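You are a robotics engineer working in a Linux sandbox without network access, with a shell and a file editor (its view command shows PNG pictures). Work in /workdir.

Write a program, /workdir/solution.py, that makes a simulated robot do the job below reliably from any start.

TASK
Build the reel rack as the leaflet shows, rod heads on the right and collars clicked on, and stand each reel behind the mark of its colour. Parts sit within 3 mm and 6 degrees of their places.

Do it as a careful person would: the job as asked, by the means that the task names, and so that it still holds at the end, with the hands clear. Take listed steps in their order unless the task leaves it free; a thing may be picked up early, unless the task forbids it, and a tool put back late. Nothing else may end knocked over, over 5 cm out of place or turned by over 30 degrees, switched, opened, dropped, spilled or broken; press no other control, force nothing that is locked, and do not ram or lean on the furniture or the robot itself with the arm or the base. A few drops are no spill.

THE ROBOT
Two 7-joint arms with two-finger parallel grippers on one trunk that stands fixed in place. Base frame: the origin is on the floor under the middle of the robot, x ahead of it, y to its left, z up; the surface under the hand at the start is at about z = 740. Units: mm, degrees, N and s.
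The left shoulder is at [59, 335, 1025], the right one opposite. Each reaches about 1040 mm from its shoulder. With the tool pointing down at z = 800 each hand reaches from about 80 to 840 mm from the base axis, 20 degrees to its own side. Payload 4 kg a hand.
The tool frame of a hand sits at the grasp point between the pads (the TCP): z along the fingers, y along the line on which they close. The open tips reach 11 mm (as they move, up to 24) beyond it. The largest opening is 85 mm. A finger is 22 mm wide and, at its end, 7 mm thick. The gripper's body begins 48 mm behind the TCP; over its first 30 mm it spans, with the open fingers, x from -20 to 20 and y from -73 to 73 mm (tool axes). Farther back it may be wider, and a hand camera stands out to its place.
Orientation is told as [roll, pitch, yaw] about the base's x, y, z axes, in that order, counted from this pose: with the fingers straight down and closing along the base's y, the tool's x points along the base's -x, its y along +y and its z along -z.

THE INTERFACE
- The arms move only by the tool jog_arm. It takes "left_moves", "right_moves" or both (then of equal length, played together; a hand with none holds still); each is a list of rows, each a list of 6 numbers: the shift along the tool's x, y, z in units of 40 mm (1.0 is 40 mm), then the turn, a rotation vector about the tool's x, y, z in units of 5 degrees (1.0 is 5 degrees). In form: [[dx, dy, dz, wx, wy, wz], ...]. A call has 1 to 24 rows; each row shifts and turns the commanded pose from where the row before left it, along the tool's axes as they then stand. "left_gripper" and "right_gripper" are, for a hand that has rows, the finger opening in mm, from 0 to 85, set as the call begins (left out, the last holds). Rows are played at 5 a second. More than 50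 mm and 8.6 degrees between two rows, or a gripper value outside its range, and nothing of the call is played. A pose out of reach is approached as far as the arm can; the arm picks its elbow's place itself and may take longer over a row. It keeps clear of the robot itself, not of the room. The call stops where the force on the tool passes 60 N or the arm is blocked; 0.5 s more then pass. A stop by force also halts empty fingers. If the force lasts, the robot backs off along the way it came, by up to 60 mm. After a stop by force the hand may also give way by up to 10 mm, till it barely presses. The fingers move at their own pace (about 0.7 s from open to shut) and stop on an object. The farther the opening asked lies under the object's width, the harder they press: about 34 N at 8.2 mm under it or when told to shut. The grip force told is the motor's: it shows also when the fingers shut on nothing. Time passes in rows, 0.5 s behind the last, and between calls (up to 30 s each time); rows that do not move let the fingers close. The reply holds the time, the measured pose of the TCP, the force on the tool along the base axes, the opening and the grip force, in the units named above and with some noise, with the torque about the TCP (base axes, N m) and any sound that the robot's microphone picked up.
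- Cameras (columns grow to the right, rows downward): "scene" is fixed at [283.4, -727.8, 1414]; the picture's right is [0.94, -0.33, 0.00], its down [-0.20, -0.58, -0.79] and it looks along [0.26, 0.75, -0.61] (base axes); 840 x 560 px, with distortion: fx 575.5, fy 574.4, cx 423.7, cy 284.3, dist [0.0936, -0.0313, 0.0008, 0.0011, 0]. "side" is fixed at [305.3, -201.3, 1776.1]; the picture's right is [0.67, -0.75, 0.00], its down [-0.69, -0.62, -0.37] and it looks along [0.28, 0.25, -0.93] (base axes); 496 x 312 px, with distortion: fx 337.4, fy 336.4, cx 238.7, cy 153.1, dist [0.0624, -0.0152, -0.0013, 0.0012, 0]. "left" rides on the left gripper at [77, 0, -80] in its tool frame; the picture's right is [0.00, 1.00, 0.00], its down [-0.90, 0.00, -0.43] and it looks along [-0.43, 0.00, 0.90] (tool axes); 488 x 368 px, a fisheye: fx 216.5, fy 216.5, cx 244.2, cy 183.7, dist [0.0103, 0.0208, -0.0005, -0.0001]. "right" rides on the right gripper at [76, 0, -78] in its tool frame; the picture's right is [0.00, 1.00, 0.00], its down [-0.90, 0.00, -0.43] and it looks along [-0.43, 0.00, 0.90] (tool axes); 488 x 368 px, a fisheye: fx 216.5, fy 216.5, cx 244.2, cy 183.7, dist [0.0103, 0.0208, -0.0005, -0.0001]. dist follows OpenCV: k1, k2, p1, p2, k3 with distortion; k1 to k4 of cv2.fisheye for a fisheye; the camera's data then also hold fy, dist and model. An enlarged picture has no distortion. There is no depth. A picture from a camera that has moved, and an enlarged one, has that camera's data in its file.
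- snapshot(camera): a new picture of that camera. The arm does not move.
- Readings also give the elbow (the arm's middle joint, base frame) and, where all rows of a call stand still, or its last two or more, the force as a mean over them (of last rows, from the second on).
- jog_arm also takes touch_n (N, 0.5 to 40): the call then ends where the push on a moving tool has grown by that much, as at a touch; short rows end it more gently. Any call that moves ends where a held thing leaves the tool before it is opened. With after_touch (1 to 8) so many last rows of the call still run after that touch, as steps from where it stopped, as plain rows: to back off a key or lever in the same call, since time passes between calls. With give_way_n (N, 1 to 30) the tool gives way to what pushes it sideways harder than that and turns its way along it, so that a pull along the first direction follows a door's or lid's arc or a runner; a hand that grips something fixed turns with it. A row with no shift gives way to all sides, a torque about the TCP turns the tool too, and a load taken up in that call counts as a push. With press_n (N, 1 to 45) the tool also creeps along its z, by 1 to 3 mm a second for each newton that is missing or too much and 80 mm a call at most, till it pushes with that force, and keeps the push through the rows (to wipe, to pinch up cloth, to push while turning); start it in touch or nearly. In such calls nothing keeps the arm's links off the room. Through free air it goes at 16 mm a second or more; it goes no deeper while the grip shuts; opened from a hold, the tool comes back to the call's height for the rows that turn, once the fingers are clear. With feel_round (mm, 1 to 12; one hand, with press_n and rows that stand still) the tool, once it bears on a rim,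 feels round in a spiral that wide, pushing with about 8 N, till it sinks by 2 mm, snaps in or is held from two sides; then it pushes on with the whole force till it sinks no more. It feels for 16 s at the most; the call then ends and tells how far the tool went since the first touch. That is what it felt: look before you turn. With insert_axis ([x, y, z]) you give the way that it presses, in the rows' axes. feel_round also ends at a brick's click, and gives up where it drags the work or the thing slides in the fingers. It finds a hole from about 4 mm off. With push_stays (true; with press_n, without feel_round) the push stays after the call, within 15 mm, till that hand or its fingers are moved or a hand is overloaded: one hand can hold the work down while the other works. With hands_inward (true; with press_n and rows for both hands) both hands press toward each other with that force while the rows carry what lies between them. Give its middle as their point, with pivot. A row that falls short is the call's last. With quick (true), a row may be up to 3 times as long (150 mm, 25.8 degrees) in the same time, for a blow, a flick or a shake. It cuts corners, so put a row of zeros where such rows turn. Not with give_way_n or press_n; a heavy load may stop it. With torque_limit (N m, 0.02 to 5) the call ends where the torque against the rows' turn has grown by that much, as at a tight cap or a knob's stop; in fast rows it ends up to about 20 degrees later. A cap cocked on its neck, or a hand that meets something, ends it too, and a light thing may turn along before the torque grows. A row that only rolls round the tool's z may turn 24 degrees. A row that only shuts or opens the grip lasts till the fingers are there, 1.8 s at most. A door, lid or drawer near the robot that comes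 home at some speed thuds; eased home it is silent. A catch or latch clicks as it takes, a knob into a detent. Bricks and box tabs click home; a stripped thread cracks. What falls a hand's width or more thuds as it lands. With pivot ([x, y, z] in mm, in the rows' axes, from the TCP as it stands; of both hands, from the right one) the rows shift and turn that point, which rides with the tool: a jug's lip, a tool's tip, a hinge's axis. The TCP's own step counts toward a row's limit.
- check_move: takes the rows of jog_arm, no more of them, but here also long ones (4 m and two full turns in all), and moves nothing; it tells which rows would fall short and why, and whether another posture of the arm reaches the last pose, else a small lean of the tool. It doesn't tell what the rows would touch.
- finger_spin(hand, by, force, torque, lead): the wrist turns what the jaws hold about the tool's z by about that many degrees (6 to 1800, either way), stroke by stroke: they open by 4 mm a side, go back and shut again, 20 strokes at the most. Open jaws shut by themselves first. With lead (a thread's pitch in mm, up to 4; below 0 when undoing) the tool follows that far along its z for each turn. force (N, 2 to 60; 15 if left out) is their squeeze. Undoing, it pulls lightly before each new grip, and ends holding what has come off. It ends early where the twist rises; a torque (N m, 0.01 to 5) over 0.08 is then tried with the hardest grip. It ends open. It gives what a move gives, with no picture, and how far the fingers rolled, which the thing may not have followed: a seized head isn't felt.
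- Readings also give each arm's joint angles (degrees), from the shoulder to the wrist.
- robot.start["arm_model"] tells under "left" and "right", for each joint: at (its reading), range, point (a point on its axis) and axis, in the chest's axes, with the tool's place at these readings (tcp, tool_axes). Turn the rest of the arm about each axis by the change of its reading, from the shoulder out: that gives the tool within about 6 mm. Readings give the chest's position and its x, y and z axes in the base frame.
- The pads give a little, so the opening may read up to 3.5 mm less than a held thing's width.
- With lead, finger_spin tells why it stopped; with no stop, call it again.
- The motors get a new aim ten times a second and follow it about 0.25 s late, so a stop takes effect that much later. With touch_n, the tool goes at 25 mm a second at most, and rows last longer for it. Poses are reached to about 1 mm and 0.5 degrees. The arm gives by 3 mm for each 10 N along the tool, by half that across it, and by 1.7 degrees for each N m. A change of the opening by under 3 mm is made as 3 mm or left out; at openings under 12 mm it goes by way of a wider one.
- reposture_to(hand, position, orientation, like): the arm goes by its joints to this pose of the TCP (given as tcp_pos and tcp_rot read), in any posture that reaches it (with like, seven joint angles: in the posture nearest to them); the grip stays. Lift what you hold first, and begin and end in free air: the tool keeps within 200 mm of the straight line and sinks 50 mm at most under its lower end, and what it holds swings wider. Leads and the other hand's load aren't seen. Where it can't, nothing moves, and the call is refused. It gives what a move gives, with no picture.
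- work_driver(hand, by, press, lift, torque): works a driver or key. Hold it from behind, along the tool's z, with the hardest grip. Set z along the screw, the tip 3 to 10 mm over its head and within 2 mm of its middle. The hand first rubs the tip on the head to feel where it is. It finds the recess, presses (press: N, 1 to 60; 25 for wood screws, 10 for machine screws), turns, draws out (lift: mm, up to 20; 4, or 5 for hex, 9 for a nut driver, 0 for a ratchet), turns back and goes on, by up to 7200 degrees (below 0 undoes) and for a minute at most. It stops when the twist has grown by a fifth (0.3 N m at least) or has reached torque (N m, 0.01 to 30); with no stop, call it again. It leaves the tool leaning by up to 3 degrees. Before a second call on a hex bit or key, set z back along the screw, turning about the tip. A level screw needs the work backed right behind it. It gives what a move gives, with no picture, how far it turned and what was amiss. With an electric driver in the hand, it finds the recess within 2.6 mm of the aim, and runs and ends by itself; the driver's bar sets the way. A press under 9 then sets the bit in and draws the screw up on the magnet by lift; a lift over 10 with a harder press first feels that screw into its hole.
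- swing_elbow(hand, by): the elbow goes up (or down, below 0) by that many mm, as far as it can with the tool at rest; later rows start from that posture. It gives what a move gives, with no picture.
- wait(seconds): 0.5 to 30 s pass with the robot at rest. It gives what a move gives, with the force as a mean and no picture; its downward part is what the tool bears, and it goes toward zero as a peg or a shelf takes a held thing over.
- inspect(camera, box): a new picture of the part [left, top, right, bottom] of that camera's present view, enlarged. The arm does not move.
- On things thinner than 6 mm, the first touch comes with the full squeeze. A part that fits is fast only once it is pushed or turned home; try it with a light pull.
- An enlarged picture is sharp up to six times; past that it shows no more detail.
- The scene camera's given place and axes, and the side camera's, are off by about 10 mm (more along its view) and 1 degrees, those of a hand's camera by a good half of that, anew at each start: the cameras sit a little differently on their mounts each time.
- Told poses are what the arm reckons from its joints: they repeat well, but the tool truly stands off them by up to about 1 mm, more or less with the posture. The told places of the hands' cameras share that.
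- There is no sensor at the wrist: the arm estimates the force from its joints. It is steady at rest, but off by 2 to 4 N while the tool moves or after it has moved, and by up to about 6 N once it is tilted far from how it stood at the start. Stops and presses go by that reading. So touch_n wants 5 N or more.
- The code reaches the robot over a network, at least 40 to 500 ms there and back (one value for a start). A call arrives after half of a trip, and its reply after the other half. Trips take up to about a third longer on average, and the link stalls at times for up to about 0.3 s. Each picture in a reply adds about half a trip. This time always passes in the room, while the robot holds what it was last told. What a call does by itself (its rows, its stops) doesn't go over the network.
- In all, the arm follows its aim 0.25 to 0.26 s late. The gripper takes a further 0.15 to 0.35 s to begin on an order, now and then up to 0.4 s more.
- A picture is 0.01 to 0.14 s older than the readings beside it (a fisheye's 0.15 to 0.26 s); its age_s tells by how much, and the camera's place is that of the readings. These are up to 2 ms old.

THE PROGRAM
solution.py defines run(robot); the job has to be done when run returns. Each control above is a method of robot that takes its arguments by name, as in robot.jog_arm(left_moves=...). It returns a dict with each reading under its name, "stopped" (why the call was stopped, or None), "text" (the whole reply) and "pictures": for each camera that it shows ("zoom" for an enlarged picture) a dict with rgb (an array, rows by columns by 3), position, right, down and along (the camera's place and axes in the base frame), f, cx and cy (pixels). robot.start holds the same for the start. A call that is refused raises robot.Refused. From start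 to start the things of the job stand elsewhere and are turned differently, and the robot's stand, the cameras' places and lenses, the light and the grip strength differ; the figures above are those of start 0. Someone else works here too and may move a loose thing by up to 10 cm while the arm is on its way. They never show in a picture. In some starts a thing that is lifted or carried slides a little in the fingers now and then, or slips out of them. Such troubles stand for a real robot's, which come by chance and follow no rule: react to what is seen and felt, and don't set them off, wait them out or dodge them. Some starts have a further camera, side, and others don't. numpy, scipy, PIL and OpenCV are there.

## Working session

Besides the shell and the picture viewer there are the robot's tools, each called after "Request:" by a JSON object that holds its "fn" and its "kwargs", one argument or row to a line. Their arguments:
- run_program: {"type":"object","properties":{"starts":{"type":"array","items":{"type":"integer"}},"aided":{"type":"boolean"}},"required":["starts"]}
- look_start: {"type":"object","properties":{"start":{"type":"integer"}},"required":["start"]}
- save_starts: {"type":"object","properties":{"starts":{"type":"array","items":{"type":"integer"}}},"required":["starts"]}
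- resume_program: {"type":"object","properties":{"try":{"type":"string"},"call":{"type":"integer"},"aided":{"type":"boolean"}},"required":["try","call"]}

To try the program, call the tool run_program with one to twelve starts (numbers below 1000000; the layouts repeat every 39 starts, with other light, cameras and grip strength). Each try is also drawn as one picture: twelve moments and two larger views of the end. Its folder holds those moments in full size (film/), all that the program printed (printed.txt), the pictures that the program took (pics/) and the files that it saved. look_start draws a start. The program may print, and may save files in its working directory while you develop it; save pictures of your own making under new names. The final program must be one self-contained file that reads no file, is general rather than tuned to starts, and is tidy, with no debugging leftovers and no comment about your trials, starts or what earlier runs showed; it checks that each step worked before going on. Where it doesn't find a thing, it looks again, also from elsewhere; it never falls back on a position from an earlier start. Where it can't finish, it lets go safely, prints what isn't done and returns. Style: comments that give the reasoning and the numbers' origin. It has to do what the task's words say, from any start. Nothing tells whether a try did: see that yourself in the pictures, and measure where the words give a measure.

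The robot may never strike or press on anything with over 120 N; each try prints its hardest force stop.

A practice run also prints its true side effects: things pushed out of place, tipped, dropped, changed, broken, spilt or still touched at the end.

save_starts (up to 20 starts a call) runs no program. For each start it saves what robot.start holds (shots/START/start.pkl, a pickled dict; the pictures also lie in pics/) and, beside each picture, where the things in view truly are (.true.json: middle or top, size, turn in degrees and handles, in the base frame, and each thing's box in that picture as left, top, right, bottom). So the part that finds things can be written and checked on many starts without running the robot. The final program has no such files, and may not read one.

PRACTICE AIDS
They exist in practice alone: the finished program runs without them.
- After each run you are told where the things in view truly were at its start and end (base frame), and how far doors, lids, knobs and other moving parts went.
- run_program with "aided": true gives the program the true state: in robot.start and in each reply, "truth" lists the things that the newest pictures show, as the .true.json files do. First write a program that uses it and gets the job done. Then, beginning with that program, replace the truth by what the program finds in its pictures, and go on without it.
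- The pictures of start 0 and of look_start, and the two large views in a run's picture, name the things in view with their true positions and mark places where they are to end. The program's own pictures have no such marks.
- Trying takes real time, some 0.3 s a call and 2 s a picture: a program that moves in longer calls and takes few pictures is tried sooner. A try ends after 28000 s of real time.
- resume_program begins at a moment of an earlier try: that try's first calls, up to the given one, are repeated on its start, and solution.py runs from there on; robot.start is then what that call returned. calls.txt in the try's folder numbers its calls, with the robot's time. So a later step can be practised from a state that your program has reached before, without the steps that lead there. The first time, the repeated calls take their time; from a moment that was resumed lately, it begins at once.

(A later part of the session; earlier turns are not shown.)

```bash
cd /workdir; cat src/40_fit.py src/50_detect.py src/55_table.py
```

```text
# ----------------------------------------------------------------------------
# Pictures, and fitting shapes to their edges
# ----------------------------------------------------------------------------

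CLEAR_EDGE = 0.02  # a fall of tone per pixel that stands out of the grain; the table's brightness is 1
EDGE_SIGMA = 1.0   # pixels; fits leave 0.25, but neighbouring samples err alike
HUES = {"red": (2, 11), "orange": (22, 9), "yellow": (44, 13), "green": (128, 30), "blue": (220, 25)}  # middle, half width


def colour_cast(rgb):
    """The table's colour in a hand camera's wide picture, whose upper middle is mostly table."""
    height, width = rgb.shape[:2]
    pixels = rgb[height // 8:height // 2, width // 4:3 * width // 4].reshape(-1, 3).astype(float)
    pixels = pixels[pixels.mean(1) > 0.5 * np.percentile(pixels.mean(1), 75)]
    return np.median(pixels / pixels.mean(1, keepdims=True), 0)


def against_table(rgb, cast):
    """The picture in units of the table's colour. The exposure changes from picture to picture;
    the table is told from the white parts by being a tenth bluer."""
    rgb = cv2.GaussianBlur(rgb.astype(np.float32), (0, 0), 0.8) / cast.astype(np.float32)
    coarse = cv2.resize(rgb, None, fx=1 / 8, fy=1 / 8, interpolation=cv2.INTER_AREA).reshape(-1, 3)
    light = coarse.mean(1)
    table = (np.ptp(coarse, axis=1) < 0.04 * light) & (light > 0.4 * np.percentile(light, 95))
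    return rgb / np.float32(np.percentile(light[table], 60) if table.mean() > 0.04 else 150.0)


def tone_of(rgb, name):
    """A picture in which the named kind of surface is higher than what lies round it."""
    red, green, blue = np.moveaxis(rgb, 2, 0)
    light = (red + green + blue) / 3
    return {"light": lambda: light, "any": lambda: light, "dark": lambda: -light, "grey": lambda: -light,
            "steel": lambda: np.maximum(3 * (red - blue) / (light + 0.1), np.minimum(2 * light - 2.2, 0.3)),
            "orange": lambda: red - blue,
            "red": lambda: red - green, "yellow": lambda: (red + green) / 2 - blue,
            "green": lambda: green - red, "blue": lambda: blue - red}[name]()


def mask_of(rgb, name):
    """Where the picture shows the named kind of surface."""
    hue, saturation, value = np.moveaxis(cv2.cvtColor(rgb, cv2.COLOR_RGB2HSV), 2, 0)
    if name in HUES:
        middle, half_width = HUES[name]
        return (np.abs(wrap(hue - middle)) < half_width) & (saturation > 0.25) & (value > 0.17)
    return {"dark": value < 0.45,
            "grey": (value > 0.25) & (value < 0.88) & (saturation < 0.1),
            "steel": (value > 0.35) & (saturation < 0.25),
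            "table": (value > 0.55) & (value < 1.22) & (saturation < 0.045)}[name]


class Link:
    """A pose that a fit may change. Sigma (mm and degrees, along its own axes) tells how far
    its first value is trusted; without sigma it is fixed."""

    def __init__(self, T, sigma=None):
        self.T, self.first = T.copy(), T.copy()
        self.sigma = None if sigma is None else np.asarray(sigma, float)


class Body:
    """A shape whose pose is the product of a chain of links."""

    def __init__(self, shape, *chain):
        self.shape, self.chain = shape, chain

    @property
    def T(self):
        T = np.eye(4)
        for link in self.chain:
            T = T @ link.T
        return T

    @property
    def points(self):
        return apply(self.T, self.shape.skin)

    @property
    def middle(self):
        return apply(self.T, (self.shape.skin.min(0) + self.shape.skin.max(0)) / 2)

    def motions(self, points):
        """For each free link, how the points move per mm and degree of it."""
        T = np.eye(4)
        for link in self.chain:
            T = T @ link.T
            if link.sigma is not None:
                axes = np.broadcast_to(T[:3, :3].T, (len(points), 3, 3))
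                swing = np.cross(axes, (points - T[:3, 3])[:, None]) * np.pi / 180
                yield link, np.concatenate([axes, swing], 1)


class View(Body):
    """An enlarged picture (a pinhole camera: x right, y down, z ahead) and what hides parts of it."""

    def __init__(self, picture, cast, chain, hands):
        super().__init__(None, *chain)
        self.rgb = against_table(picture["rgb"], cast)
        self.f, self.centre = picture["f"], np.array([picture["cx"], picture["cy"]])
        self.size = np.array(self.rgb.shape[1::-1])
        self.hands, self.screens = list(hands), list(hands)
        self.tone = functools.cache(lambda name: tone_of(self.rgb, name))
        self.mask = functools.cache(lambda name: mask_of(self.rgb, name).astype(np.float32))

    def project(self, points):
        p = apply(inv(self.T), points)
        return self.centre + self.f * p[..., :2] / np.maximum(p[..., 2:], 1e-3)

    def covers(self, pixels, margin=0.0):
        return ((pixels >= margin) & (pixels <= self.size - 1 - margin)).all(-1)

    def hidden(self, points, of):
        """Which points of a body's outline don't show: behind something, or before its own kind."""
        hidden, eye = np.zeros(len(points), bool), self.T[:3, 3]
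        for body in self.screens:
            if body is not of:
                back = inv(body.T)
                ends = eye + 3 * (points - eye) if body.shape is of.shape else points
                hidden |= body.shape.hides(apply(back, ends), apply(back, eye), 0.7)
        return hidden

    def silhouette(self, bodies, margin):
        """A mask of the bodies, grown by the margin."""
        mask = np.zeros(self.size[::-1], np.uint8)
        for body in bodies:
            for _, corners in body.shape.solids:
                corners = (apply(body.T, corners)[:, None] + margin * np.r_[np.eye(3), -np.eye(3)]).reshape(-1, 3)
                corners = corners[apply(inv(self.T), corners)[:, 2] > 10]
                if len(corners):
                    cv2.fillConvexPoly(mask, cv2.convexHull(self.project(corners).astype(np.int32)), 1)
        return mask

    def mapped(self, image, cells, outside=0):
        """The image's values at a grid of places."""
        pixels = (self.project(cells) - 0.5).astype(np.float32)
        return cv2.remap(image.astype(np.float32), pixels, None, cv2.INTER_LINEAR, borderValue=outside)


def sample(image, pixels):
    """Bilinear values at pixels[..., (column, row)]. Pixel centres lie at half numbers."""
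    flat = np.asarray(pixels, float).reshape(-1, 2) - 0.5
    values = ndimage.map_coordinates(image, flat.T[::-1], order=1, mode="nearest")
    return values.reshape(np.shape(pixels)[:-1])


def visible_edges(view, body):
    """Places, picture positions, outward picture normals and tones of the edge samples in view."""
    shape, T = body.shape, body.T
    s, eye = shape.samples, apply(inv(T), view.T[:3, 3])
    seen = shape.facing(eye)
    seen[seen] = ~shape.hides(s[seen, :3], eye, -0.15)
    seen[seen] = ~view.hidden(apply(T, s[seen, :3]), body)
    s, tones = s[seen], shape.tones[seen]
    points = apply(T, s[:, :3])
    pixels = view.project(points)
    along = view.project(apply(T, s[:, :3] + 0.1 * s[:, 3:6])) - pixels
    out = view.project(apply(T, s[:, :3] + 0.1 * s[:, 6:9])) - pixels
    normals = unit(along[:, ::-1] * [1, -1])
    normals *= np.sign((normals * out).sum(1))[:, None]
    keep = view.covers(pixels, 4)
    return points[keep], pixels[keep], normals[keep], tones[keep]


def match_edges(view, body, reach):
    """Looks for each visible edge within reach (mm) across it. Gives the samples' places, the
    rates (pixels per mm) at which they cross their edge, the misses (pixels), how clear each
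    edge is (0 to 1), and the pixels per mm there."""
    points, pixels, normals, tones = visible_edges(view, body)
    p = apply(inv(view.T), points)
    scale = view.f / p[:, 2]
    rates = np.c_[normals, -(normals * p[:, :2]).sum(1) / p[:, 2]] * scale[:, None] @ view.T[:3, :3].T
    span = np.maximum(reach * scale, 2.5)[:, None]
    steps = np.arange(-np.ceil(span.max(initial=3)) - 2, np.ceil(span.max(initial=3)) + 2.1, 0.5)
    spots = pixels[:, None] + steps[:, None] * normals[:, None]
    profile = np.zeros((len(points), len(steps)))
    for name in set(tones):
        mine = tones == name
        for side in (-1.5, 0, 1.5):  # three parallel profiles average the grain away
            profile[mine] += sample(view.tone(name), spots[mine] + side * normals[mine, None, ::-1] * [1, -1]) / 3
    fall = -ndimage.gaussian_filter1d(profile, 1.5, axis=1, order=1, mode="nearest") * 2
    fall = np.where(tones[:, None] == "any", np.abs(fall), fall)
    peaks = (fall >= np.roll(fall, 1, 1)) & (fall > np.roll(fall, -1, 1)) & (np.abs(steps) <= span)
    merit = np.where(peaks, fall * (1 - 0.6 * (steps / span) ** 2), 0)
    rows, best = np.arange(len(points)), merit.argmax(1).clip(1, len(steps) - 2)
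    before, top, after = (fall[rows, best + k] for k in (-1, 0, 1))
    misses = steps[best] + 0.25 * (before - after) / np.minimum(before - 2 * top + after, -1e-9)
    clear = np.where(merit.max(1, initial=0) > 0, np.clip(top / CLEAR_EDGE - 0.25, 0, 1), 0)
    return points, rates, np.where(clear > 0, misses, 0), clear, scale


def fit(pairs, reaches=(6, 4, 2.5, 1.5, 1, 0.6), limits=None):
    """Moves all free links of the (view, body) pairs till the bodies' edges lie on the pictures'.
    Gives, for each pair, the share of its visible edge samples that were found in place."""
    links = list({id(link): link for pair in pairs for body in pair for link in body.chain
                  if link.sigma is not None}.values())
    index = {id(link): slice(6 * i, 6 * i + 6) for i, link in enumerate(links)}
    stiffness = np.concatenate([link.sigma for link in links]) ** -2.0
    for reach in reaches:
        rows = []
        for view, body in pairs:
            within = min(reach, (limits or {}).get(body, reach))
            points, rates, misses, clear, scale = match_edges(view, body, within)
            J = np.zeros((len(points), 6 * len(links)))
            for sign, mover in ((1, body), (-1, view)):
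                for link, motion in mover.motions(points):
                    J[:, index[id(link)]] += sign * np.einsum("nij,nj->ni", motion, rates)
            rows.append((J, misses, clear, np.maximum(within * scale, 2.5)))
        J, misses, clear, span = (np.concatenate(part) for part in zip(*rows))
        drift = np.concatenate([twist(inv(link.first) @ link.T) for link in links])
        step = np.zeros(len(drift))
        for width in (1.0, 0.6, 0.4, 0.3):  # ever narrower Cauchy weights shed the false matches
            weights = clear / (1 + ((misses - J @ step) / (0.6 * width * span)) ** 2) ** 2 / EDGE_SIGMA ** 2
            step = np.linalg.solve(J.T * weights @ J + np.diag(stiffness), J.T @ (weights * misses) - stiffness * drift)
        for link in links:
            link.T = link.T @ from_twist(step[index[id(link)]])
    return [agreement(view, body) for view, body in pairs]


def agreement(view, body, tolerance=0.5):
    """The share of the body's visible edge samples with a clear edge within the tolerance (mm) or 1.5 pixels."""
    _, _, misses, clear, scale = match_edges(view, body, 2 * tolerance)
    found = (clear > 0.2) & (np.abs(misses) < np.maximum(tolerance * scale, 1.5))
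    return found.sum() / max(len(found), 12)


# ----------------------------------------------------------------------------
# Finding parts on the table
# ----------------------------------------------------------------------------

# For each kind: a point that shows its colour from any side, and the tones to look for.
LOOKS = {"base": ((BAYS[0], MARK_Y, PLATE_TOP), COLOURS), "divider": ((0, 0, 31), ("dark",)),
         "rod": ((-10, 0, 0), ("orange", "steel")), "collar": ((0, 0, 0), ("orange",)), "guide": ((0, 0, 10), ("grey",)),
         **{colour: ((9.2, 0, 50), (colour,)) for colour in COLOURS}}


class Lie:
    """One way in which a part can lie: turned so, with its lowest point so high above the table. It looks the
    same after a yaw of 'period', and has to be turned over 'steps' times before it can go into the rack."""

    def __init__(self, kind, axes=np.eye(3), height=0.0, period=360, steps=0):
        self.kind, self.period, self.steps = kind, period, steps
        self.T = pose(Z * (height - (SHAPES[kind].skin @ axes[2]).min()), axes)
        self.anchor, self.tones = apply(self.T, LOOKS[kind][0]), LOOKS[kind][1]

    def propped(self):
        """The ways in which it can lie much like this on or against something."""
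        tilts = [np.eye(3)] + [turn(turn(Z, yaw) @ X, 22) for yaw in range(0, 360, 60)]
        return [Lie(self.kind, tilt @ self.T[:3, :3], height, 360, self.steps) for tilt in tilts for height in (0, 18)]


# How parts lie on the bare table, in the order of their steps.
LIES = {
    "base": [Lie("base", height=3)],
    "divider": [Lie("divider", period=180), Lie("divider", turn(X, 90), steps=1), Lie("divider", turn(Y, 90), steps=2)],
    "rod": [Lie("rod", turn(Y, 1.45))],  # on its head and its tip
    "collar": [Lie("collar", period=180), Lie("collar", turn(Y, 90), period=60, steps=1)],
    "guide": [Lie("guide", period=180), Lie("guide", turn(X, 90), steps=1)],
    **{colour: [Lie(colour), Lie(colour, turn(Y, -90), steps=1)] for colour in COLOURS}}

# How they are laid out at first: the rods on a rest, and the reels in a tote.
AS_DELIVERED = {**{kind: lies[0] for kind, lies in LIES.items()}, "rod": Lie("rod", height=ROD_REST_Z - HEAD_RADIUS),
                **{colour: Lie(colour, height=TOTE_FLOOR) for colour in COLOURS}}

ON_TABLE = [10, 10, 0.4, 0.1, 0.1, 8]  # the freedom of a part whose lie is known
FALLEN = [10, 10, 10, 10, 10, 10]
WORK_AREA = np.array([[270, -620], [900, 620]])  # the table within the arms' reach

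# The share of its outline that a part shows at least, in wide and in close pictures. Grey and steel are faint.
FAR_MERIT = {"base": 0.55, "divider": 0.55, "rod": 0.35, "collar": 0.6, "guide": 0.4, **dict.fromkeys(COLOURS, 0.45)}
CLOSE_MERIT = {"base": 0.6, "divider": 0.55, "rod": 0.35, "collar": 0.7, "guide": 0.45, **dict.fromkeys(COLOURS, 0.5)}


class Part(Body):
    """A part that rests on the table: the first link is its place and yaw, the second how it lies."""

    def __init__(self, lie, T, sigma=ON_TABLE):
        super().__init__(SHAPES[lie.kind], Link(T, sigma), Link(lie.T))
        self.kind, self.lie, self.merit = lie.kind, lie, 0.0

    def rest_at(self, T):
        self.chain[0].first = self.chain[0].T = level((*T[:2, 3], TABLE), heading(T[:3, 0]))

    def as_it_lies(self):
        """The same part, with its tilt and height made its lie."""
        lie = Lie(self.kind, self.T[:3, :3], self.points[:, 2].min() - TABLE, 360, self.lie.steps)
        part = Part(lie, self.T @ inv(lie.T))
        part.merit = self.merit
        return part


def guesses(view, lie, area, count):
    """The likeliest places of a part that lies so. Its outline is tried at every yaw on every spot of
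    its colour, in a map of the picture at the anchor's height with cells of 1 mm."""
    shape, eye, height = SHAPES[lie.kind], view.T[:3, 3], TABLE + lie.anchor[2]
    wanted = np.isin(shape.tones, lie.tones)
    extent = np.linalg.norm(apply(lie.T, shape.samples[wanted, :3]) - lie.anchor, axis=1).max()
    yaws = np.arange(0, lie.period, min(15.0, np.degrees(4 / extent)))  # the far end moves by 4 mm a step
    poses = np.array([level((0, 0, 0), yaw) @ pose(-lie.anchor) @ lie.T for yaw in yaws])
    rim, area = int(extent + 60), np.asarray(area, int)
    corner = area[0] - rim
    cells = grid(np.arange(corner[0], area[1, 0] + rim), np.arange(corner[1], area[1, 1] + rim), [height])[:, :, 0]
    masks, tones = (np.array([cv2.GaussianBlur(view.mapped(image(tone), cells), (0, 0), 1.0) for tone in lie.tones])
                    for image in (view.mask, view.tone))
    masks *= 1 - view.mapped(view.silhouette([body for body in view.screens if body.shape is not SHAPES["base"]], 2.0), cells)
    layer = np.array([lie.tones.index(tone) if tone in lie.tones else 0 for tone in shape.tones])
    seeds = np.argwhere(masks[0, rim:-rim:3, rim:-rim:3] > 0.2) * 3 + rim
    tiles, found = seeds // 48 @ [1000, 1], []
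    for tile in np.unique(tiles):  # within a tile, the outline looks much the same
        spots = seeds[tiles == tile]
        near_eye = eye - cells[tuple(spots.T)].mean(0)
        seen = shape.facing(np.einsum("nij,ni->nj", poses[:, :3, :3], near_eye - poses[:, :3, 3])) & wanted
        evenly = (np.arange(40) / 40 * seen.sum(1)[:, None]).astype(int)
        chosen = np.take_along_axis(np.argsort(~seen, 1, kind="stable"), evenly, 1)
        s = shape.samples[chosen]
        rays = [np.einsum("nij,nkj->nki", poses[:, :3, :3], s[..., :3] + 0.1 * way) + poses[:, None, :3, 3] - near_eye
                for way in (0, s[..., 3:6], s[..., 6:9])]
        at, along, out = (near_eye[:2] - ray[..., :2] * near_eye[2] / np.minimum(ray[..., 2:], -1) for ray in rays)
        normals = unit((along - at)[..., ::-1] * [1, -1])
        normals *= np.sign((normals * (out - at)).sum(-1))[..., None]
        stride = [masks.shape[2], 1]
        inner, outer = ((spots @ stride)[:, None, None] + layer[chosen] * masks[0].size
                        + np.round(at + offset * normals).clip(-rim, rim - 1).astype(int) @ stride for offset in (-1.5, 2.5))
        contrast = np.clip((tones.take(inner) - tones.take(outer)) / 0.15, -0.3, 1)
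        score = (masks.take(inner) * (0.3 + contrast)).mean(2)
        found += [(row.max(), *spot, yaws[row.argmax()]) for row, spot in zip(score, spots)]
    places, taken = [], []
    for score, i, j, yaw in sorted(found, reverse=True)[:40 * count]:
        if len(places) < count and score > 0.3 and all(np.hypot(i - k, j - m) > 10 for k, m in taken):
            taken.append((i, j))
            places.append(level([*cells[i, j, :2], TABLE], yaw) @ pose([*-lie.anchor[:2], 0]))
    return places


def in_sight(view, body):
    """The share of the body's outline that is in the picture and not hidden."""
    facing = body.shape.facing(apply(inv(body.T), view.T[:3, 3]))
    points = apply(body.T, body.shape.samples[facing, :3])
    return np.mean(view.covers(view.project(points), 4) & ~view.hidden(points, body))


def refine(part, views, reaches=(4, 3, 2, 1.2, 0.8)):
    """Fits the part to the pictures that show it. Its merit is the share of its outline that was found,
    where a picture that shows less than two thirds of it counts for less."""
    shares = np.array([in_sight(view, part) for view in views])
    views, shares = [view for view, share in zip(views, shares) if share > 0.3], shares[shares > 0.3]
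    part.merit = 0.0
    if views:
        part.merit = np.dot(fit([(view, part) for view in views], reaches), shares) / max(shares.sum(), 0.67)
    return part


def find(lies, views, area, count, turns=(0,)):
    """The parts that the pictures show in these lies, best first. Each guess is fitted from the given turns."""
    return distinct(refine(Part(lie, T @ level((0, 0, 0), yaw)), views)
                    for view in views for lie in lies for T in guesses(view, lie, area, count) for yaw in turns)


def find_base(views, area):
    """The base in the picture that shows it best, before the cameras' places are known."""
    lie = AS_DELIVERED["base"]
    found = [refine(Part(lie, T, [10, 10, 10, 0.7, 0.7, 8]), [view], (8, 6, 4, 3, 2, 1.2, 0.8))
             for view in views for T in guesses(view, lie, area, 3)]
    return max((base for base in found if base.merit > FAR_MERIT["base"]), key=lambda base: base.merit, default=None)


def find_fallen(kind, views, area):
    """The parts of a kind that close pictures from two sides show, however they lie, best first."""
    tried = [refine(Part(lie, T, FALLEN), [view], (8, 5, 3, 1.5))
             for view in views for stable in LIES[kind] for lie in stable.propped() for T in guesses(view, lie, area, 2)]
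    likely = sorted(tried, key=lambda part: -part.merit)[:20]
    return distinct(refine(part, views, (9, 6, 4, 2.5, 1.5, 0.8)).as_it_lies() for part in likely)


def distinct(parts):
    """The parts that don't stand in the place of a better one, best first."""
    kept = []
    for part in sorted(parts, key=lambda part: -part.merit):
        if not any(overlap(part, other) for other in kept):
            kept.append(part)
    return kept


def overlap(a, b, margin=0.0):
    """Whether one body reaches into the other, grown by the margin."""
    return any(p.shape.contains(apply(inv(p.T) @ q.T, q.shape.skin), margin).any() for p, q in ((a, b), (b, a)))


def seam_depth(view, T):
    """How much darker than the sides round it a close picture shows the seam of a collar at T."""
    corners, eye = ring(0, COLLAR_RADIUS, n=6), apply(inv(T), view.T[:3, 3])
    line = np.vstack([np.linspace(a, b, 12)[2:-2] for a, b in zip(corners, np.roll(corners, -1, 0))
                      if unit(a + b) @ unit(eye * [0, 1, 1]) > 0.4])
    lines = line + np.outer(COLLAR_SEAM + np.arange(-1.6, 1.7, 0.2), X)[:, None]
    light = sample(view.tone("light"), view.project(apply(T, lines))).mean(1)
    return ((light[:-8] + light[8:]) / 2 - light[4:-4]).max() / light.mean()


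def locate_shaft(views, T):
    """The pose of a rod that is held near T, and how clearly the worse picture shows it. Steel has a faint outline,
    but a strong gleam where it mirrors the ceiling. In the pads the rod can sink or tip, and hardly swerve."""
    along, up = T[:3, 0], unit(Z - T[2, 0] * T[:3, 0])
    ways, shares = np.array([np.cross(up, along), up]), np.linspace(0.3, 0.95, 26)[:, None]
    lights = [np.where(view.silhouette(view.screens, 0.0), 1.0, view.tone("light")) for view in views]
    best = np.zeros(4)  # the head's and the tip's shift, each to the side and upward
    for spans, counts in (((0, 10, 5, 30), (1, 7, 15, 87)), ((3, 4, 1.4, 1.4), (7, 9, 9, 9)), ((1, 1, 0.4, 0.4), (5, 5, 7, 7))):
        trials = best + grid(*(np.linspace(-span, span, n) for span, n in zip(spans, counts))).reshape(-1, 4)
        head, tip = T[:3, 3] + trials[:, :2] @ ways, T[:3, 3] + ROD_LENGTH * along + trials[:, 2:] @ ways
        axes, scores = head[:, None] + shares * (tip - head)[:, None], []
        for view, light in zip(views, lights):
            across = unit(np.cross(along, view.T[:3, 3] - T[:3, 3]))
            gleam = ROD_RADIUS * unit(np.cross(across, along) + up) @ across
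            comb = ((gleam, 1), (gleam - 2, -0.5), (gleam + 2, -0.5), (-4.6, 1), (-3.4, -1), (3.4, -1), (4.6, 1))
            scores.append(sum(weight * sample(light, view.project(axes + offset * across)).mean(1) for offset, weight in comb))
        winner = np.argmax(sum(scores) - 0.001 * (trials[:, :2] ** 2).sum(1))  # in doubt, the head has stayed
        best = trials[winner]
    swing = Rotation.align_vectors(tip[winner] - head[winner], along)[0].as_matrix()
    return pose(head[winner], swing @ T[:3, :3]), min(score[winner] for score in scores)


# ----------------------------------------------------------------------------
# What else stands on the table
# ----------------------------------------------------------------------------

MAP_CORNER, MAP_SIZE, MAP_CELL = np.array([200, -720]), np.array([840, 1440]), 4
LOW_CLUTTER = 30.0   # the tote and the rods' rest are no higher
LEAFLET_SLOPE = 2.3  # the leaflets lean back by 25 degrees or more


class Survey:
    """What some wide pictures show of the table."""

    def __init__(self, views):
        self.views = views
        self.cells = grid(*(np.arange(0, size, MAP_CELL) + low + MAP_CELL / 2
                            for low, size in zip(MAP_CORNER, MAP_SIZE)), [TABLE])[:, :, 0]
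        bare = np.any([view.mapped(view.mask("table") * (1 - view.silhouette(view.hands, 2.0)), self.cells) > 0.9
                       for view in views], 0)
        patches, _ = ndimage.label(ndimage.binary_opening(bare, np.ones((2, 2))))
        self.bare = patches == np.bincount(patches[patches > 0], minlength=1).argmax()

    def parts(self, lies, count, known):
        """The best parts in these lies. Drawings on a leaflet lie far from bare table, the tote's walls
        close to a reel, and a rod's head looks like a collar."""
        depth, parts = ndimage.distance_transform_edt(~self.bare) * MAP_CELL, []
        for part in find(lies, self.views, WORK_AREA, count + 5):
            cell = ((part.middle[:2] - MAP_CORNER) // MAP_CELL).astype(int).clip(0, np.array(depth.shape) - 1)
            if (part.merit > FAR_MERIT[part.kind] and (part.kind in COLOURS or depth[tuple(cell)] < 40)
                    and not any(overlap(part, other, 6 if other.kind in COLOURS + ("rod",) else -2) for other in known)):
                parts.append(part)
        return parts[:count + 8 * (lies[0].kind == "collar")]  # another kit's pulleys may pass for collars

    def clutter(self, parts):
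        """A height map of what is neither bare table nor a part: low at its rim, rising inward like a leaflet."""
        behind_part = np.any([view.mapped(view.silhouette(parts, 4.0), self.cells) > 0 for view in self.views], 0)
        shown = np.any([view.mapped(view.silhouette(parts + view.hands, 4.0), self.cells, 1) == 0 for view in self.views], 0)
        clutter = ndimage.binary_opening(~self.bare & (shown | ~behind_part), np.ones((2, 2)))
        tall = clutter & (self.cells[..., 0] > WORK_AREA[0, 0] + 100)
        for part in parts:
            if part.kind in COLOURS:
                tall &= np.linalg.norm(self.cells[..., :2] - part.middle[:2], axis=-1) > 70  # the tote
        rise = LEAFLET_SLOPE * MAP_CELL * ndimage.distance_transform_edt(tall)
        top = TABLE + clutter * np.maximum(LOW_CLUTTER, np.minimum(rise, 300))
        return top.repeat(MAP_CELL, 0).repeat(MAP_CELL, 1).astype(np.float32)


class Relief:
    """The height of the clutter and of some bodies, in cells of 1 mm, widened by a margin."""

    def __init__(self, clutter, bodies, margin):
        top = np.zeros_like(clutter)
        solids = [apply(body.T, corners) for body in bodies for _, corners in body.shape.solids]
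        for corners in sorted(solids, key=lambda corners: corners[:, 2].max()):
            outline = ((corners[:, :2] - MAP_CORNER - 0.5)[:, ::-1] * 16).astype(np.int32)
            cv2.fillConvexPoly(top, cv2.convexHull(outline), corners[:, 2].max(), shift=4)
        self.top = cv2.dilate(np.maximum(top, clutter), np.ones((2 * margin + 1,) * 2, np.uint8))

    def clearance(self, points):
        """For each set of points, how far the lowest is above what lies under it."""
        cells = (points[..., :2] - MAP_CORNER).astype(int).clip(0, MAP_SIZE - 1)
        return (points[..., 2] - self.top[cells[..., 0], cells[..., 1]]).min(-1)
```

```bash
cd /workdir; cat src/60_hand.py src/65_plan.py
```

```text
# ----------------------------------------------------------------------------
# Moving the hands and taking pictures
# ----------------------------------------------------------------------------

ROW_SHIFT, ROW_TURN, MAX_ROWS = 40.0, 5.0, 24  # the units and the limit of jog_arm's rows
FAST, CARRY, SLOW = 45.0, 16.0, 5.0            # mm a row: empty, loaded, and near things
TURN_STEP = 8.0                                # degrees a row; 8.6 are allowed
UPPER_ARM, FOREARM, WRIST_BEHIND_TCP = 421.0, 314.0, 310.0  # from the arm's model
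WRIST_REACH = 712.0                            # keeps off the stretched arm
WRIST_LEAST_X = 230.0                          # keeps the wrist off the trunk
SEAM = 25.0                                    # how far to keep from the ends of the last joint's turn
ARM_ERROR = [0.6, 0.6, 0.6, 0.07, 0.07, 0.07]  # how far a tool truly stands off its told pose


class Setback(Exception):
    """A step did not go as planned and has to be looked at again."""


def camera_pose(picture):
    axes = np.column_stack([picture[key] for key in ("right", "down", "along")])
    return pose(picture["position"], Rotation.from_matrix(axes).as_matrix())


def lean_and_yaw(T):
    """A tool's axes as a yaw of the upright tool, followed by a lean (a rotation vector)."""
    lean = Rotation.align_vectors(T[:3, 2], -Z)[0]
    return lean.as_rotvec(degrees=True), heading(-lean.inv().apply(T[:3, 0]))


class Hand:
    sigma = None  # as a link in a chain, a hand is where its readings say

    def __init__(self, rig, name):
        self.rig, self.name = rig, name
        self.side = 1 if name == "left" else -1
        self.offset = np.zeros(3)  # how far the tool truly stands off its told place
        start = rig.reading
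        self.shoulder = np.add(start["chest position"], start["arm_model"][name]["point"][1])
        self.lens = start["pictures"][name]
        self.cast = colour_cast(self.lens["rgb"])
        self.told_mount = inv(self.T) @ camera_pose(self.lens)
        self.mount = Link(self.told_mount)
        self.aim = self.T  # the commanded pose: rows count from it, and the robot doesn't tell it

    def read(self, key):
        return np.array(self.rig.reading[f"{self.name}_{key}"], float)

    @property
    def T(self):
        return pose(self.read("tcp_pos") + self.offset, Rotation.from_euler("xyz", self.read("tcp_rot"), True).as_matrix() @ POINT_DOWN)

    @property
    def gap(self):
        return float(self.read("finger_gap"))

    @property
    def pinching(self):
        return self.gap > 3 and self.read("grasp_force") > 5

    def stretch(self, T):
        return np.linalg.norm(T[:3, 3] - WRIST_BEHIND_TCP * T[:3, 2] - self.shoulder)

    def winding(self, T):
        """The tool's yaw from the arm's own direction. With the elbow up, the last joint's range
        covers 5 to 355 degrees of it: the camera can't be swung through the shoulder's side."""
        return (lean_and_yaw(T)[1] - heading(T[:3, 3] - self.shoulder)) % 360

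    def can_take(self, T):
        """Whether the arm takes the pose with its elbow up. Far leaned, the wrist has to stay bent downward."""
        wrist = T[:3, 3] - WRIST_BEHIND_TCP * T[:3, 2]
        line, stretch, lean = wrist - self.shoulder, self.stretch(T), angle_between(T[:3, 2], -Z)
        if stretch > WRIST_REACH or wrist[0] < WRIST_LEAST_X or lean > 56 or not SEAM <= self.winding(T) <= 360 - SEAM:
            return False
        if lean < 36:
            return True
        dip = np.degrees(np.arccos((stretch ** 2 + FOREARM ** 2 - UPPER_ARM ** 2) / (2 * stretch * FOREARM)))
        forearm = turn(np.cross(Z, line), dip) @ line
        return np.cross(forearm, T[:3, 2]) @ np.cross(Z, line) > 0 and 25 < angle_between(forearm, T[:3, 2]) < 105

    def within_reach(self, T, pivot):
        """T leaned about the pivot, wrist toward the shoulder, just as far as the reach needs."""
        axis = np.cross(Z, self.shoulder - pivot)
        for angle in range(0, 46, 3):
            leaned = pose(pivot, turn(axis, angle)) @ pose(-np.asarray(pivot)) @ T
            if self.stretch(leaned) <= WRIST_REACH:
                break
        return leaned

    def path(self, goals, step, rows=1):
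        """One pose a row through the goals, so many rows to each at least, the wrist turning the way its range allows."""
        poses, here = [], self.aim
        by_joint = 180 - self.side * self.read("joint angles")[6]
        winding = by_joint + wrap(self.winding(here) - by_joint)
        for goal in goals:
            (lean0, yaw0), (lean1, yaw1) = lean_and_yaw(here), lean_and_yaw(goal)
            swing = wrap(heading(goal[:3, 3] - self.shoulder) - heading(here[:3, 3] - self.shoulder))
            spin = wrap(yaw1 - yaw0)
            if abs(spin) > 5 or abs(swing) > 5:
                spin = self.winding(goal) - winding + swing
            winding += spin - swing
            shift = goal[:3, 3] - here[:3, 3]
            angle = np.hypot(spin, np.linalg.norm(lean1 - lean0)) * 1.04
            n = int(max(rows, np.ceil(np.linalg.norm(shift) / step), np.ceil(angle / min(TURN_STEP, step))))
            if len(poses) > 1 and step > 2 * SLOW:
                poses.append(here)  # a still row, so that the lagging arm doesn't cut the corner
            for s in np.arange(1, n + 1) / n:
                lean = Rotation.from_rotvec(lean0 + s * (lean1 - lean0), degrees=True).as_matrix()
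                poses.append(pose(here[:3, 3] + s * shift, lean @ turn(Z, yaw0 + s * spin) @ POINT_DOWN))
            here = goal
        return poses

    def move(self, *goals, step=FAST, grip=None, rest=0, **options):
        """Goes through the goals and rests for so many rows. Tells whether a touch ended the move."""
        poses = self.path(goals, step)
        poses += [poses[-1] if poses else self.aim] * rest
        return self.rig.play({self: poses}, {self: grip}, **options)

    def set_grip(self, gap):
        self.move(grip=gap, rest=1)  # a lone still row lasts till the fingers are there

    def resync(self, share=1.0):
        """Takes the measured pose for the commanded one; the joints' friction makes it only so good."""
        self.aim = self.aim @ from_twist(share * twist(inv(self.aim) @ self.T))

    def settle(self, goal, point=(0, 0, 0), tolerance=0.35):
        """Goes to the goal, and makes up for friction till a point in the tool's axes is close to it."""
        self.move(goal, step=2 * SLOW, rest=1)
        for _ in range(3):
            if np.linalg.norm(apply(self.T, point) - apply(goal, point), axis=-1).max() < tolerance:
                break
            self.resync(0.7)
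            self.move(goal, rest=1)

    def body(self, T=None, gap=None):
        return Body(make_hand(round(self.gap if gap is None else gap)), Link(self.T if T is None else T))

    def photograph(self, points, margin=10.0):
        """An enlarged picture of these points and the margin round them."""
        seen = apply(inv(self.T @ self.mount.T), points).reshape(-1, 3)
        seen = seen[:, None] + margin * np.array([X, -X, Y, -Y])
        flat = (seen[..., :2] / np.maximum(seen[..., 2:], 1.0)).reshape(-1, 2).clip(-1.3, 1.3)
        corners = grid(*np.c_[flat.min(0), flat.max(0)])
        lens = self.lens
        K = np.array([[lens["f"], 0, lens["cx"]], [0, lens["fy"], lens["cy"]], [0, 0, 1]])
        pixels = cv2.fisheye.distortPoints(corners, K, np.asarray(lens["dist"], float))
        # inspect gives the square round the box's undistorted corners, so the inner box is enough.
        low = np.array([pixels[0, :, 0].max(), pixels[:, 0, 1].max()])
        high = np.array([pixels[1, :, 0].min(), pixels[:, 1, 1].min()])
        size = np.array(lens["rgb"].shape[1::-1])
        low = np.clip(low, 0, size - 30)
        high = np.clip(high, low + 30, size)
        picture = self.rig.call("inspect", camera=self.name, box=[int(v) for v in (*low, *np.ceil(high))])["pictures"]["zoom"]
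        tool = Link(shifted(camera_pose(picture) @ inv(self.told_mount), self.offset))
        return View(picture, self.cast, [tool, self.mount], [Body(make_hand(round(self.gap), camera=False), tool), self.rig.other(self).body()])


class Rig:
    """Both hands and the robot's latest reading."""

    def __init__(self, robot):
        self.robot, self.reading = robot, robot.start
        self.hands = self.left, self.right = Hand(self, "left"), Hand(self, "right")

    def other(self, hand):
        return self.right if hand is self.left else self.left

    def call(self, control, **arguments):
        try:
            reply = getattr(self.robot, control)(**arguments)
        except self.robot.Refused as refusal:
            raise Setback(f"{control} was refused: {refusal}") from refusal
        if "left_tcp_pos" in reply:
            self.reading = reply
        return reply

    def play(self, paths, grips=None, pressing=False, **options):
        """Plays the hands' paths together. Tells whether a touch ended them; any other stop is a setback."""
        count = max(len(poses) for poses in paths.values())
        paths = {hand: [hand.aim] + poses + [(poses or [hand.aim])[-1]] * (count - len(poses))
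                 for hand, poses in paths.items()}
        for first in range(0, count, MAX_ROWS):
            arguments = dict(options)
            for hand, poses in paths.items():
                part = poses[first:first + MAX_ROWS + 1]
                steps = np.array([twist(inv(a) @ b) for a, b in zip(part, part[1:])])
                arguments[f"{hand.name}_moves"] = (steps / np.repeat([ROW_SHIFT, ROW_TURN], 3)).round(5).tolist()
                if grips and grips.get(hand) is not None:
                    arguments[f"{hand.name}_gripper"] = float(np.clip(grips[hand], 0, 85))
                hand.aim = part[-1]
            stopped = self.call("jog_arm", **arguments)["stopped"]
            if stopped:
                touched = "touch_n" in options and "as much as was asked" in stopped
                for hand, poses in paths.items():
                    hand.aim = nearest_on(poses[first:first + MAX_ROWS + 1], hand.T) if touched else hand.T
                if touched:
                    return True
                raise Setback(stopped)
        for hand in paths:
            shift, angle = apart(hand.aim, hand.T)
            if not pressing:
                hand.resync(1.0 if shift > 2.5 or angle > 1.0 else 0.3)
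                if shift > 12 or angle > 5:
                    raise Setback(f"the {hand.name} hand fell {shift:.0f} mm and {angle:.0f} degrees short")
        return False

    def move_both(self, left, right, step=FAST, grips=None, rest=0, **options):
        paths = {self.left: self.left.path(left, step), self.right: self.right.path(right, step)}
        longest = max(paths.values(), key=len)
        longest += longest[-1:] * rest
        return self.play(paths, grips, **options)


def nearest_on(poses, T):
    """The pose on a path that lies nearest to T: after a touch, the commanded pose is there."""
    best = []
    for a, b in zip(poses, poses[1:]):
        way = b[:3, 3] - a[:3, 3]
        s = np.clip((T[:3, 3] - a[:3, 3]) @ way / max(way @ way, 1e-9), 0, 1)
        best.append(a @ from_twist(s * twist(inv(a) @ b)))
    return min(best, key=lambda P: np.linalg.norm(P[:3, 3] - T[:3, 3]))


# ----------------------------------------------------------------------------
# Where parts go, and how they are held
# ----------------------------------------------------------------------------

HOVER = 105.0  # this far back from a grasp, the hand's camera has the part in the middle of its view
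REEL_Z = ROD_Z + np.sqrt((REEL_RADIUS + ROD_RADIUS) ** 2 - HOLE_Y ** 2)  # a reel rests on both rods
ROLLING = ("rod",) + COLOURS
ROUND = ROLLING + ("collar",)  # in the rack, their turn about their own x doesn't matter


def twins(kind, T):
    """The poses in which a part looks the same as at T."""
    return [T] if kind in ("base", "rod") else [T, T @ pose(axes=turn(X if kind == "collar" else Z, 180))]


class Seat:
    """A part's place in the rack's axes. It goes in along 'way', from 'standoff' mm before the place, with the
    hand's camera on the side 'camera'. 'eyes' are the directions from which the free hand watches, and 'leads'
    the part's points that have to hit their holes. With a 'lane', it comes from so far behind the rack."""

    def __init__(self, name, kind, hand, T, way, standoff, camera, eyes, leads=((0, 0, 0),), lane=0):
        self.name, self.kind, self.hand, self.T = name, kind, hand, T
        self.way, self.standoff, self.camera, self.eyes, self.leads, self.lane = way, standoff, camera, eyes, leads, lane

    def holds(self, T):
        """Whether a part at T, in the rack's axes, sits within the task's 3 mm and 6 degrees."""
        if self.kind in ROUND:
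            angle = min(angle_between(P[:3, 0], T[:3, 0]) for P in twins(self.kind, self.T))
        else:
            angle = min(apart(P, T)[1] for P in twins(self.kind, self.T))
        return apart(self.T, T)[0] < 3 and angle < 6


ROD_SIDES = (("back", HOLE_Y), ("front", -HOLE_Y))
SEATS = (  # in the leaflet's order
    [Seat(f"divider {i + 1}", "divider", "left", pose((x, 0, SLOT_FLOOR)), -Z, 38, Y, [(0.85, 0, 1)],
          [(0, -52, 0), (0, 52, 0)], lane=125) for i, x in enumerate(SLOTS)]
    + [Seat(f"{side} rod", "rod", "right", level((WALL_OUTSIDE, y, ROD_Z + 1), 180), -X, ROD_LENGTH + 14, X,
            [(-0.45, -0.8, 0.85), (-0.45, 0.15, 1)], [(ROD_LENGTH, 0, 0)]) for side, y in ROD_SIDES]
    + [Seat(f"{side} collar", "collar", "left", pose((-WALL_OUTSIDE - COLLAR_LENGTH / 2, y, ROD_Z - 0.5)), X, 24, -X,
            [(0.7, 0, 1)]) for side, y in ROD_SIDES]
    + [Seat("tape guide", "guide", "left", pose((0, PEG_Y, PLATE_TOP)), -Z, 26, -Y, [(0.85, -0.3, 0.9)],
            [(-73, 0, 0), (73, 0, 0)])]
    + [Seat(f"{colour} reel", colour, "left", pose((x, 0, REEL_Z)), -Z, 62, Y, [(0.85, 0, 1)], lane=125)
       for colour, x in zip(COLOURS, BAYS)])


class Fitted(Body):
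    """A part in its seat: it goes wherever the rack goes."""

    def __init__(self, seat, rack):
        super().__init__(SHAPES[seat.kind], rack.chain[0], Link(seat.T))
        self.seat, self.kind = seat, seat.kind


class Grip:
    """A way to pinch a part, in its own axes: the pads close along 'across' on 'width' mm, from 'opening'. The tips
    go 'bite' mm beyond 'point', or up to 'spare' less where they would meet the table or the part's own 'floor'.
    The hand may lean by up to 'lean' about the closing line, and roll by up to 'roll' across it.
    With 'ahead', the camera is on the other side."""

    def __init__(self, across, point, width, opening, bite, spare=4.5, floor=-np.inf, lean=30, roll=0, ahead=None):
        self.across, self.point, self.width, self.opening = across, point, width, opening
        self.bite, self.spare, self.floor, self.ahead = bite, spare, floor, ahead
        self.tilts = list(itertools.product(range(-lean, lean + 1, 6), range(-roll, roll + 1, 6)))

    def tools(self, T):
        """The tool's poses on a part at T."""
        across = T[:3, :3] @ self.across
        if abs(across[2]) > 0.71:
            return
        down, tip = unit(across * across[2] - Z), finger_tip(self.width)
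        corners = box([-11, 11], np.array([-1, 1]) * (self.opening / 2 + 7), [tip])
        for y, (lean, roll) in itertools.product((across, -across), self.tilts):
            axes = np.c_[np.cross(y, down), y, down] @ turn(Y, lean) @ turn(X, roll)
            tool = pose(apply(T, self.point) + (self.bite - tip) * axes[:, 2], axes)
            lack = max(0, TABLE + 1.4 - apply(tool, corners)[:, 2].min(), self.floor - apply(inv(T) @ tool, corners)[:, 2].min())
            if lack < -self.spare * axes[2, 2] and (self.ahead is None or axes[:, 0] @ T[:3, :3] @ self.ahead < 0):
                yield backed_off(tool, lack / -axes[2, 2])


# The grips with which a part can go into the rack.
GRIPS = {
    # The fingers go into the second and fourth slot, over the base's centre of weight.
    "base": [Grip(X, (0, -13, PLATE_TOP), 60.2, 66, 5.5, 2.5, floor=SLOT_FLOOR + 1.5)],
    "divider": [Grip(X, (0, y, 51), 12, opening, 10) for opening in (19, 16) for y in (0, -10, 10)],
    # The pads stay 2 mm behind the head's face and 3.5 mm behind the collar's, which have to meet the wall.
    "rod": [Grip(Y, (-13, 0, 0), 2 * HEAD_RADIUS, 28, 7, 3.5, lean=0, roll=30, ahead=X)],
    "collar": [Grip(Y, (-6.2, 0, 0), 2 * COLLAR_RADIUS, 28, 7.2, 3, lean=12, ahead=X)],
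    # By its middle tooth: there is no room for a finger between the guide and the dividers.
    "guide": [Grip(X, (0, 0, 16), TOOTH, 23, 3.6, 3, floor=12.3)],
    **{colour: [Grip(X, (0, 0, 0), REEL_WIDTH, 28, 28 - REEL_RADIUS)] for colour in COLOURS}}

# Further grips, to bring a part nearer or to turn it over: leaned one way to take it, the other way to lay it down.
OTHER_GRIPS = {
    "divider": [Grip(Z, (0, 0, 31), DIVIDER_HEIGHT, 72, 4.5, 11, lean=48)]
               + [Grip(X, (0, y, 38), 12, 21, 8, lean=54) for y in (-30, 30)],
    "rod": [Grip(Y, (-8, 0, 0), 2 * HEAD_RADIUS, 28, 7, 3.5, lean=18, roll=24)],
    "collar": [Grip(Y, (0, 0, 0), 2 * COLLAR_RADIUS, 27, 7.2, 12, lean=54, roll=12),
               Grip(X, (0, 0, 0), COLLAR_LENGTH, 24, 7.2, 6, roll=6)],
    "guide": [Grip(Y, (0, 0, 10), 14.2, 23, 6), Grip(X, (0, 0, 16), TOOTH, 23, 3.6, 11, floor=4, lean=48)]}


class Load(Body):
    """A part in a hand, which is the first link of its chain. The second is its slide between the pads."""
    SLIDE = [5, 0.8, 5, 0.7, 6, 0.7]

    def __init__(self, hand, part, grip, tool):
        pinch = pose((0, 0, finger_tip(grip.width) - 8))
        super().__init__(part.shape, hand, Link(pinch, self.SLIDE), Link(inv(tool @ pinch) @ part.T))
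        self.hand, self.part, self.kind, self.grip, self.grasp = hand, part, part.kind, grip, tool

    @property
    def in_hand(self):
        return self.chain[1].T @ self.chain[2].T

    @property
    def sag(self):
        """How far the part can slide and swing down before it leaves the fingers."""
        return 8.0 if self.kind in ("base", "collar") else 22.0

    def seen_at(self, T):
        self.chain[1].T = inv(self.hand.T) @ T @ inv(self.chain[2].T)

    def tools_for(self, T, roll):
        """The tool's poses that put the part at T; with roll, turned about the part's x till most upright."""
        tool = inv(self.in_hand)
        return [P @ pose(axes=turn(X, roll * (heading(-P[2, 1:3]) - heading(tool[1:3, 2])))) @ tool for P in twins(self.kind, T)]


def backed_off(T, distance):
    return T @ pose((0, 0, -distance))
```

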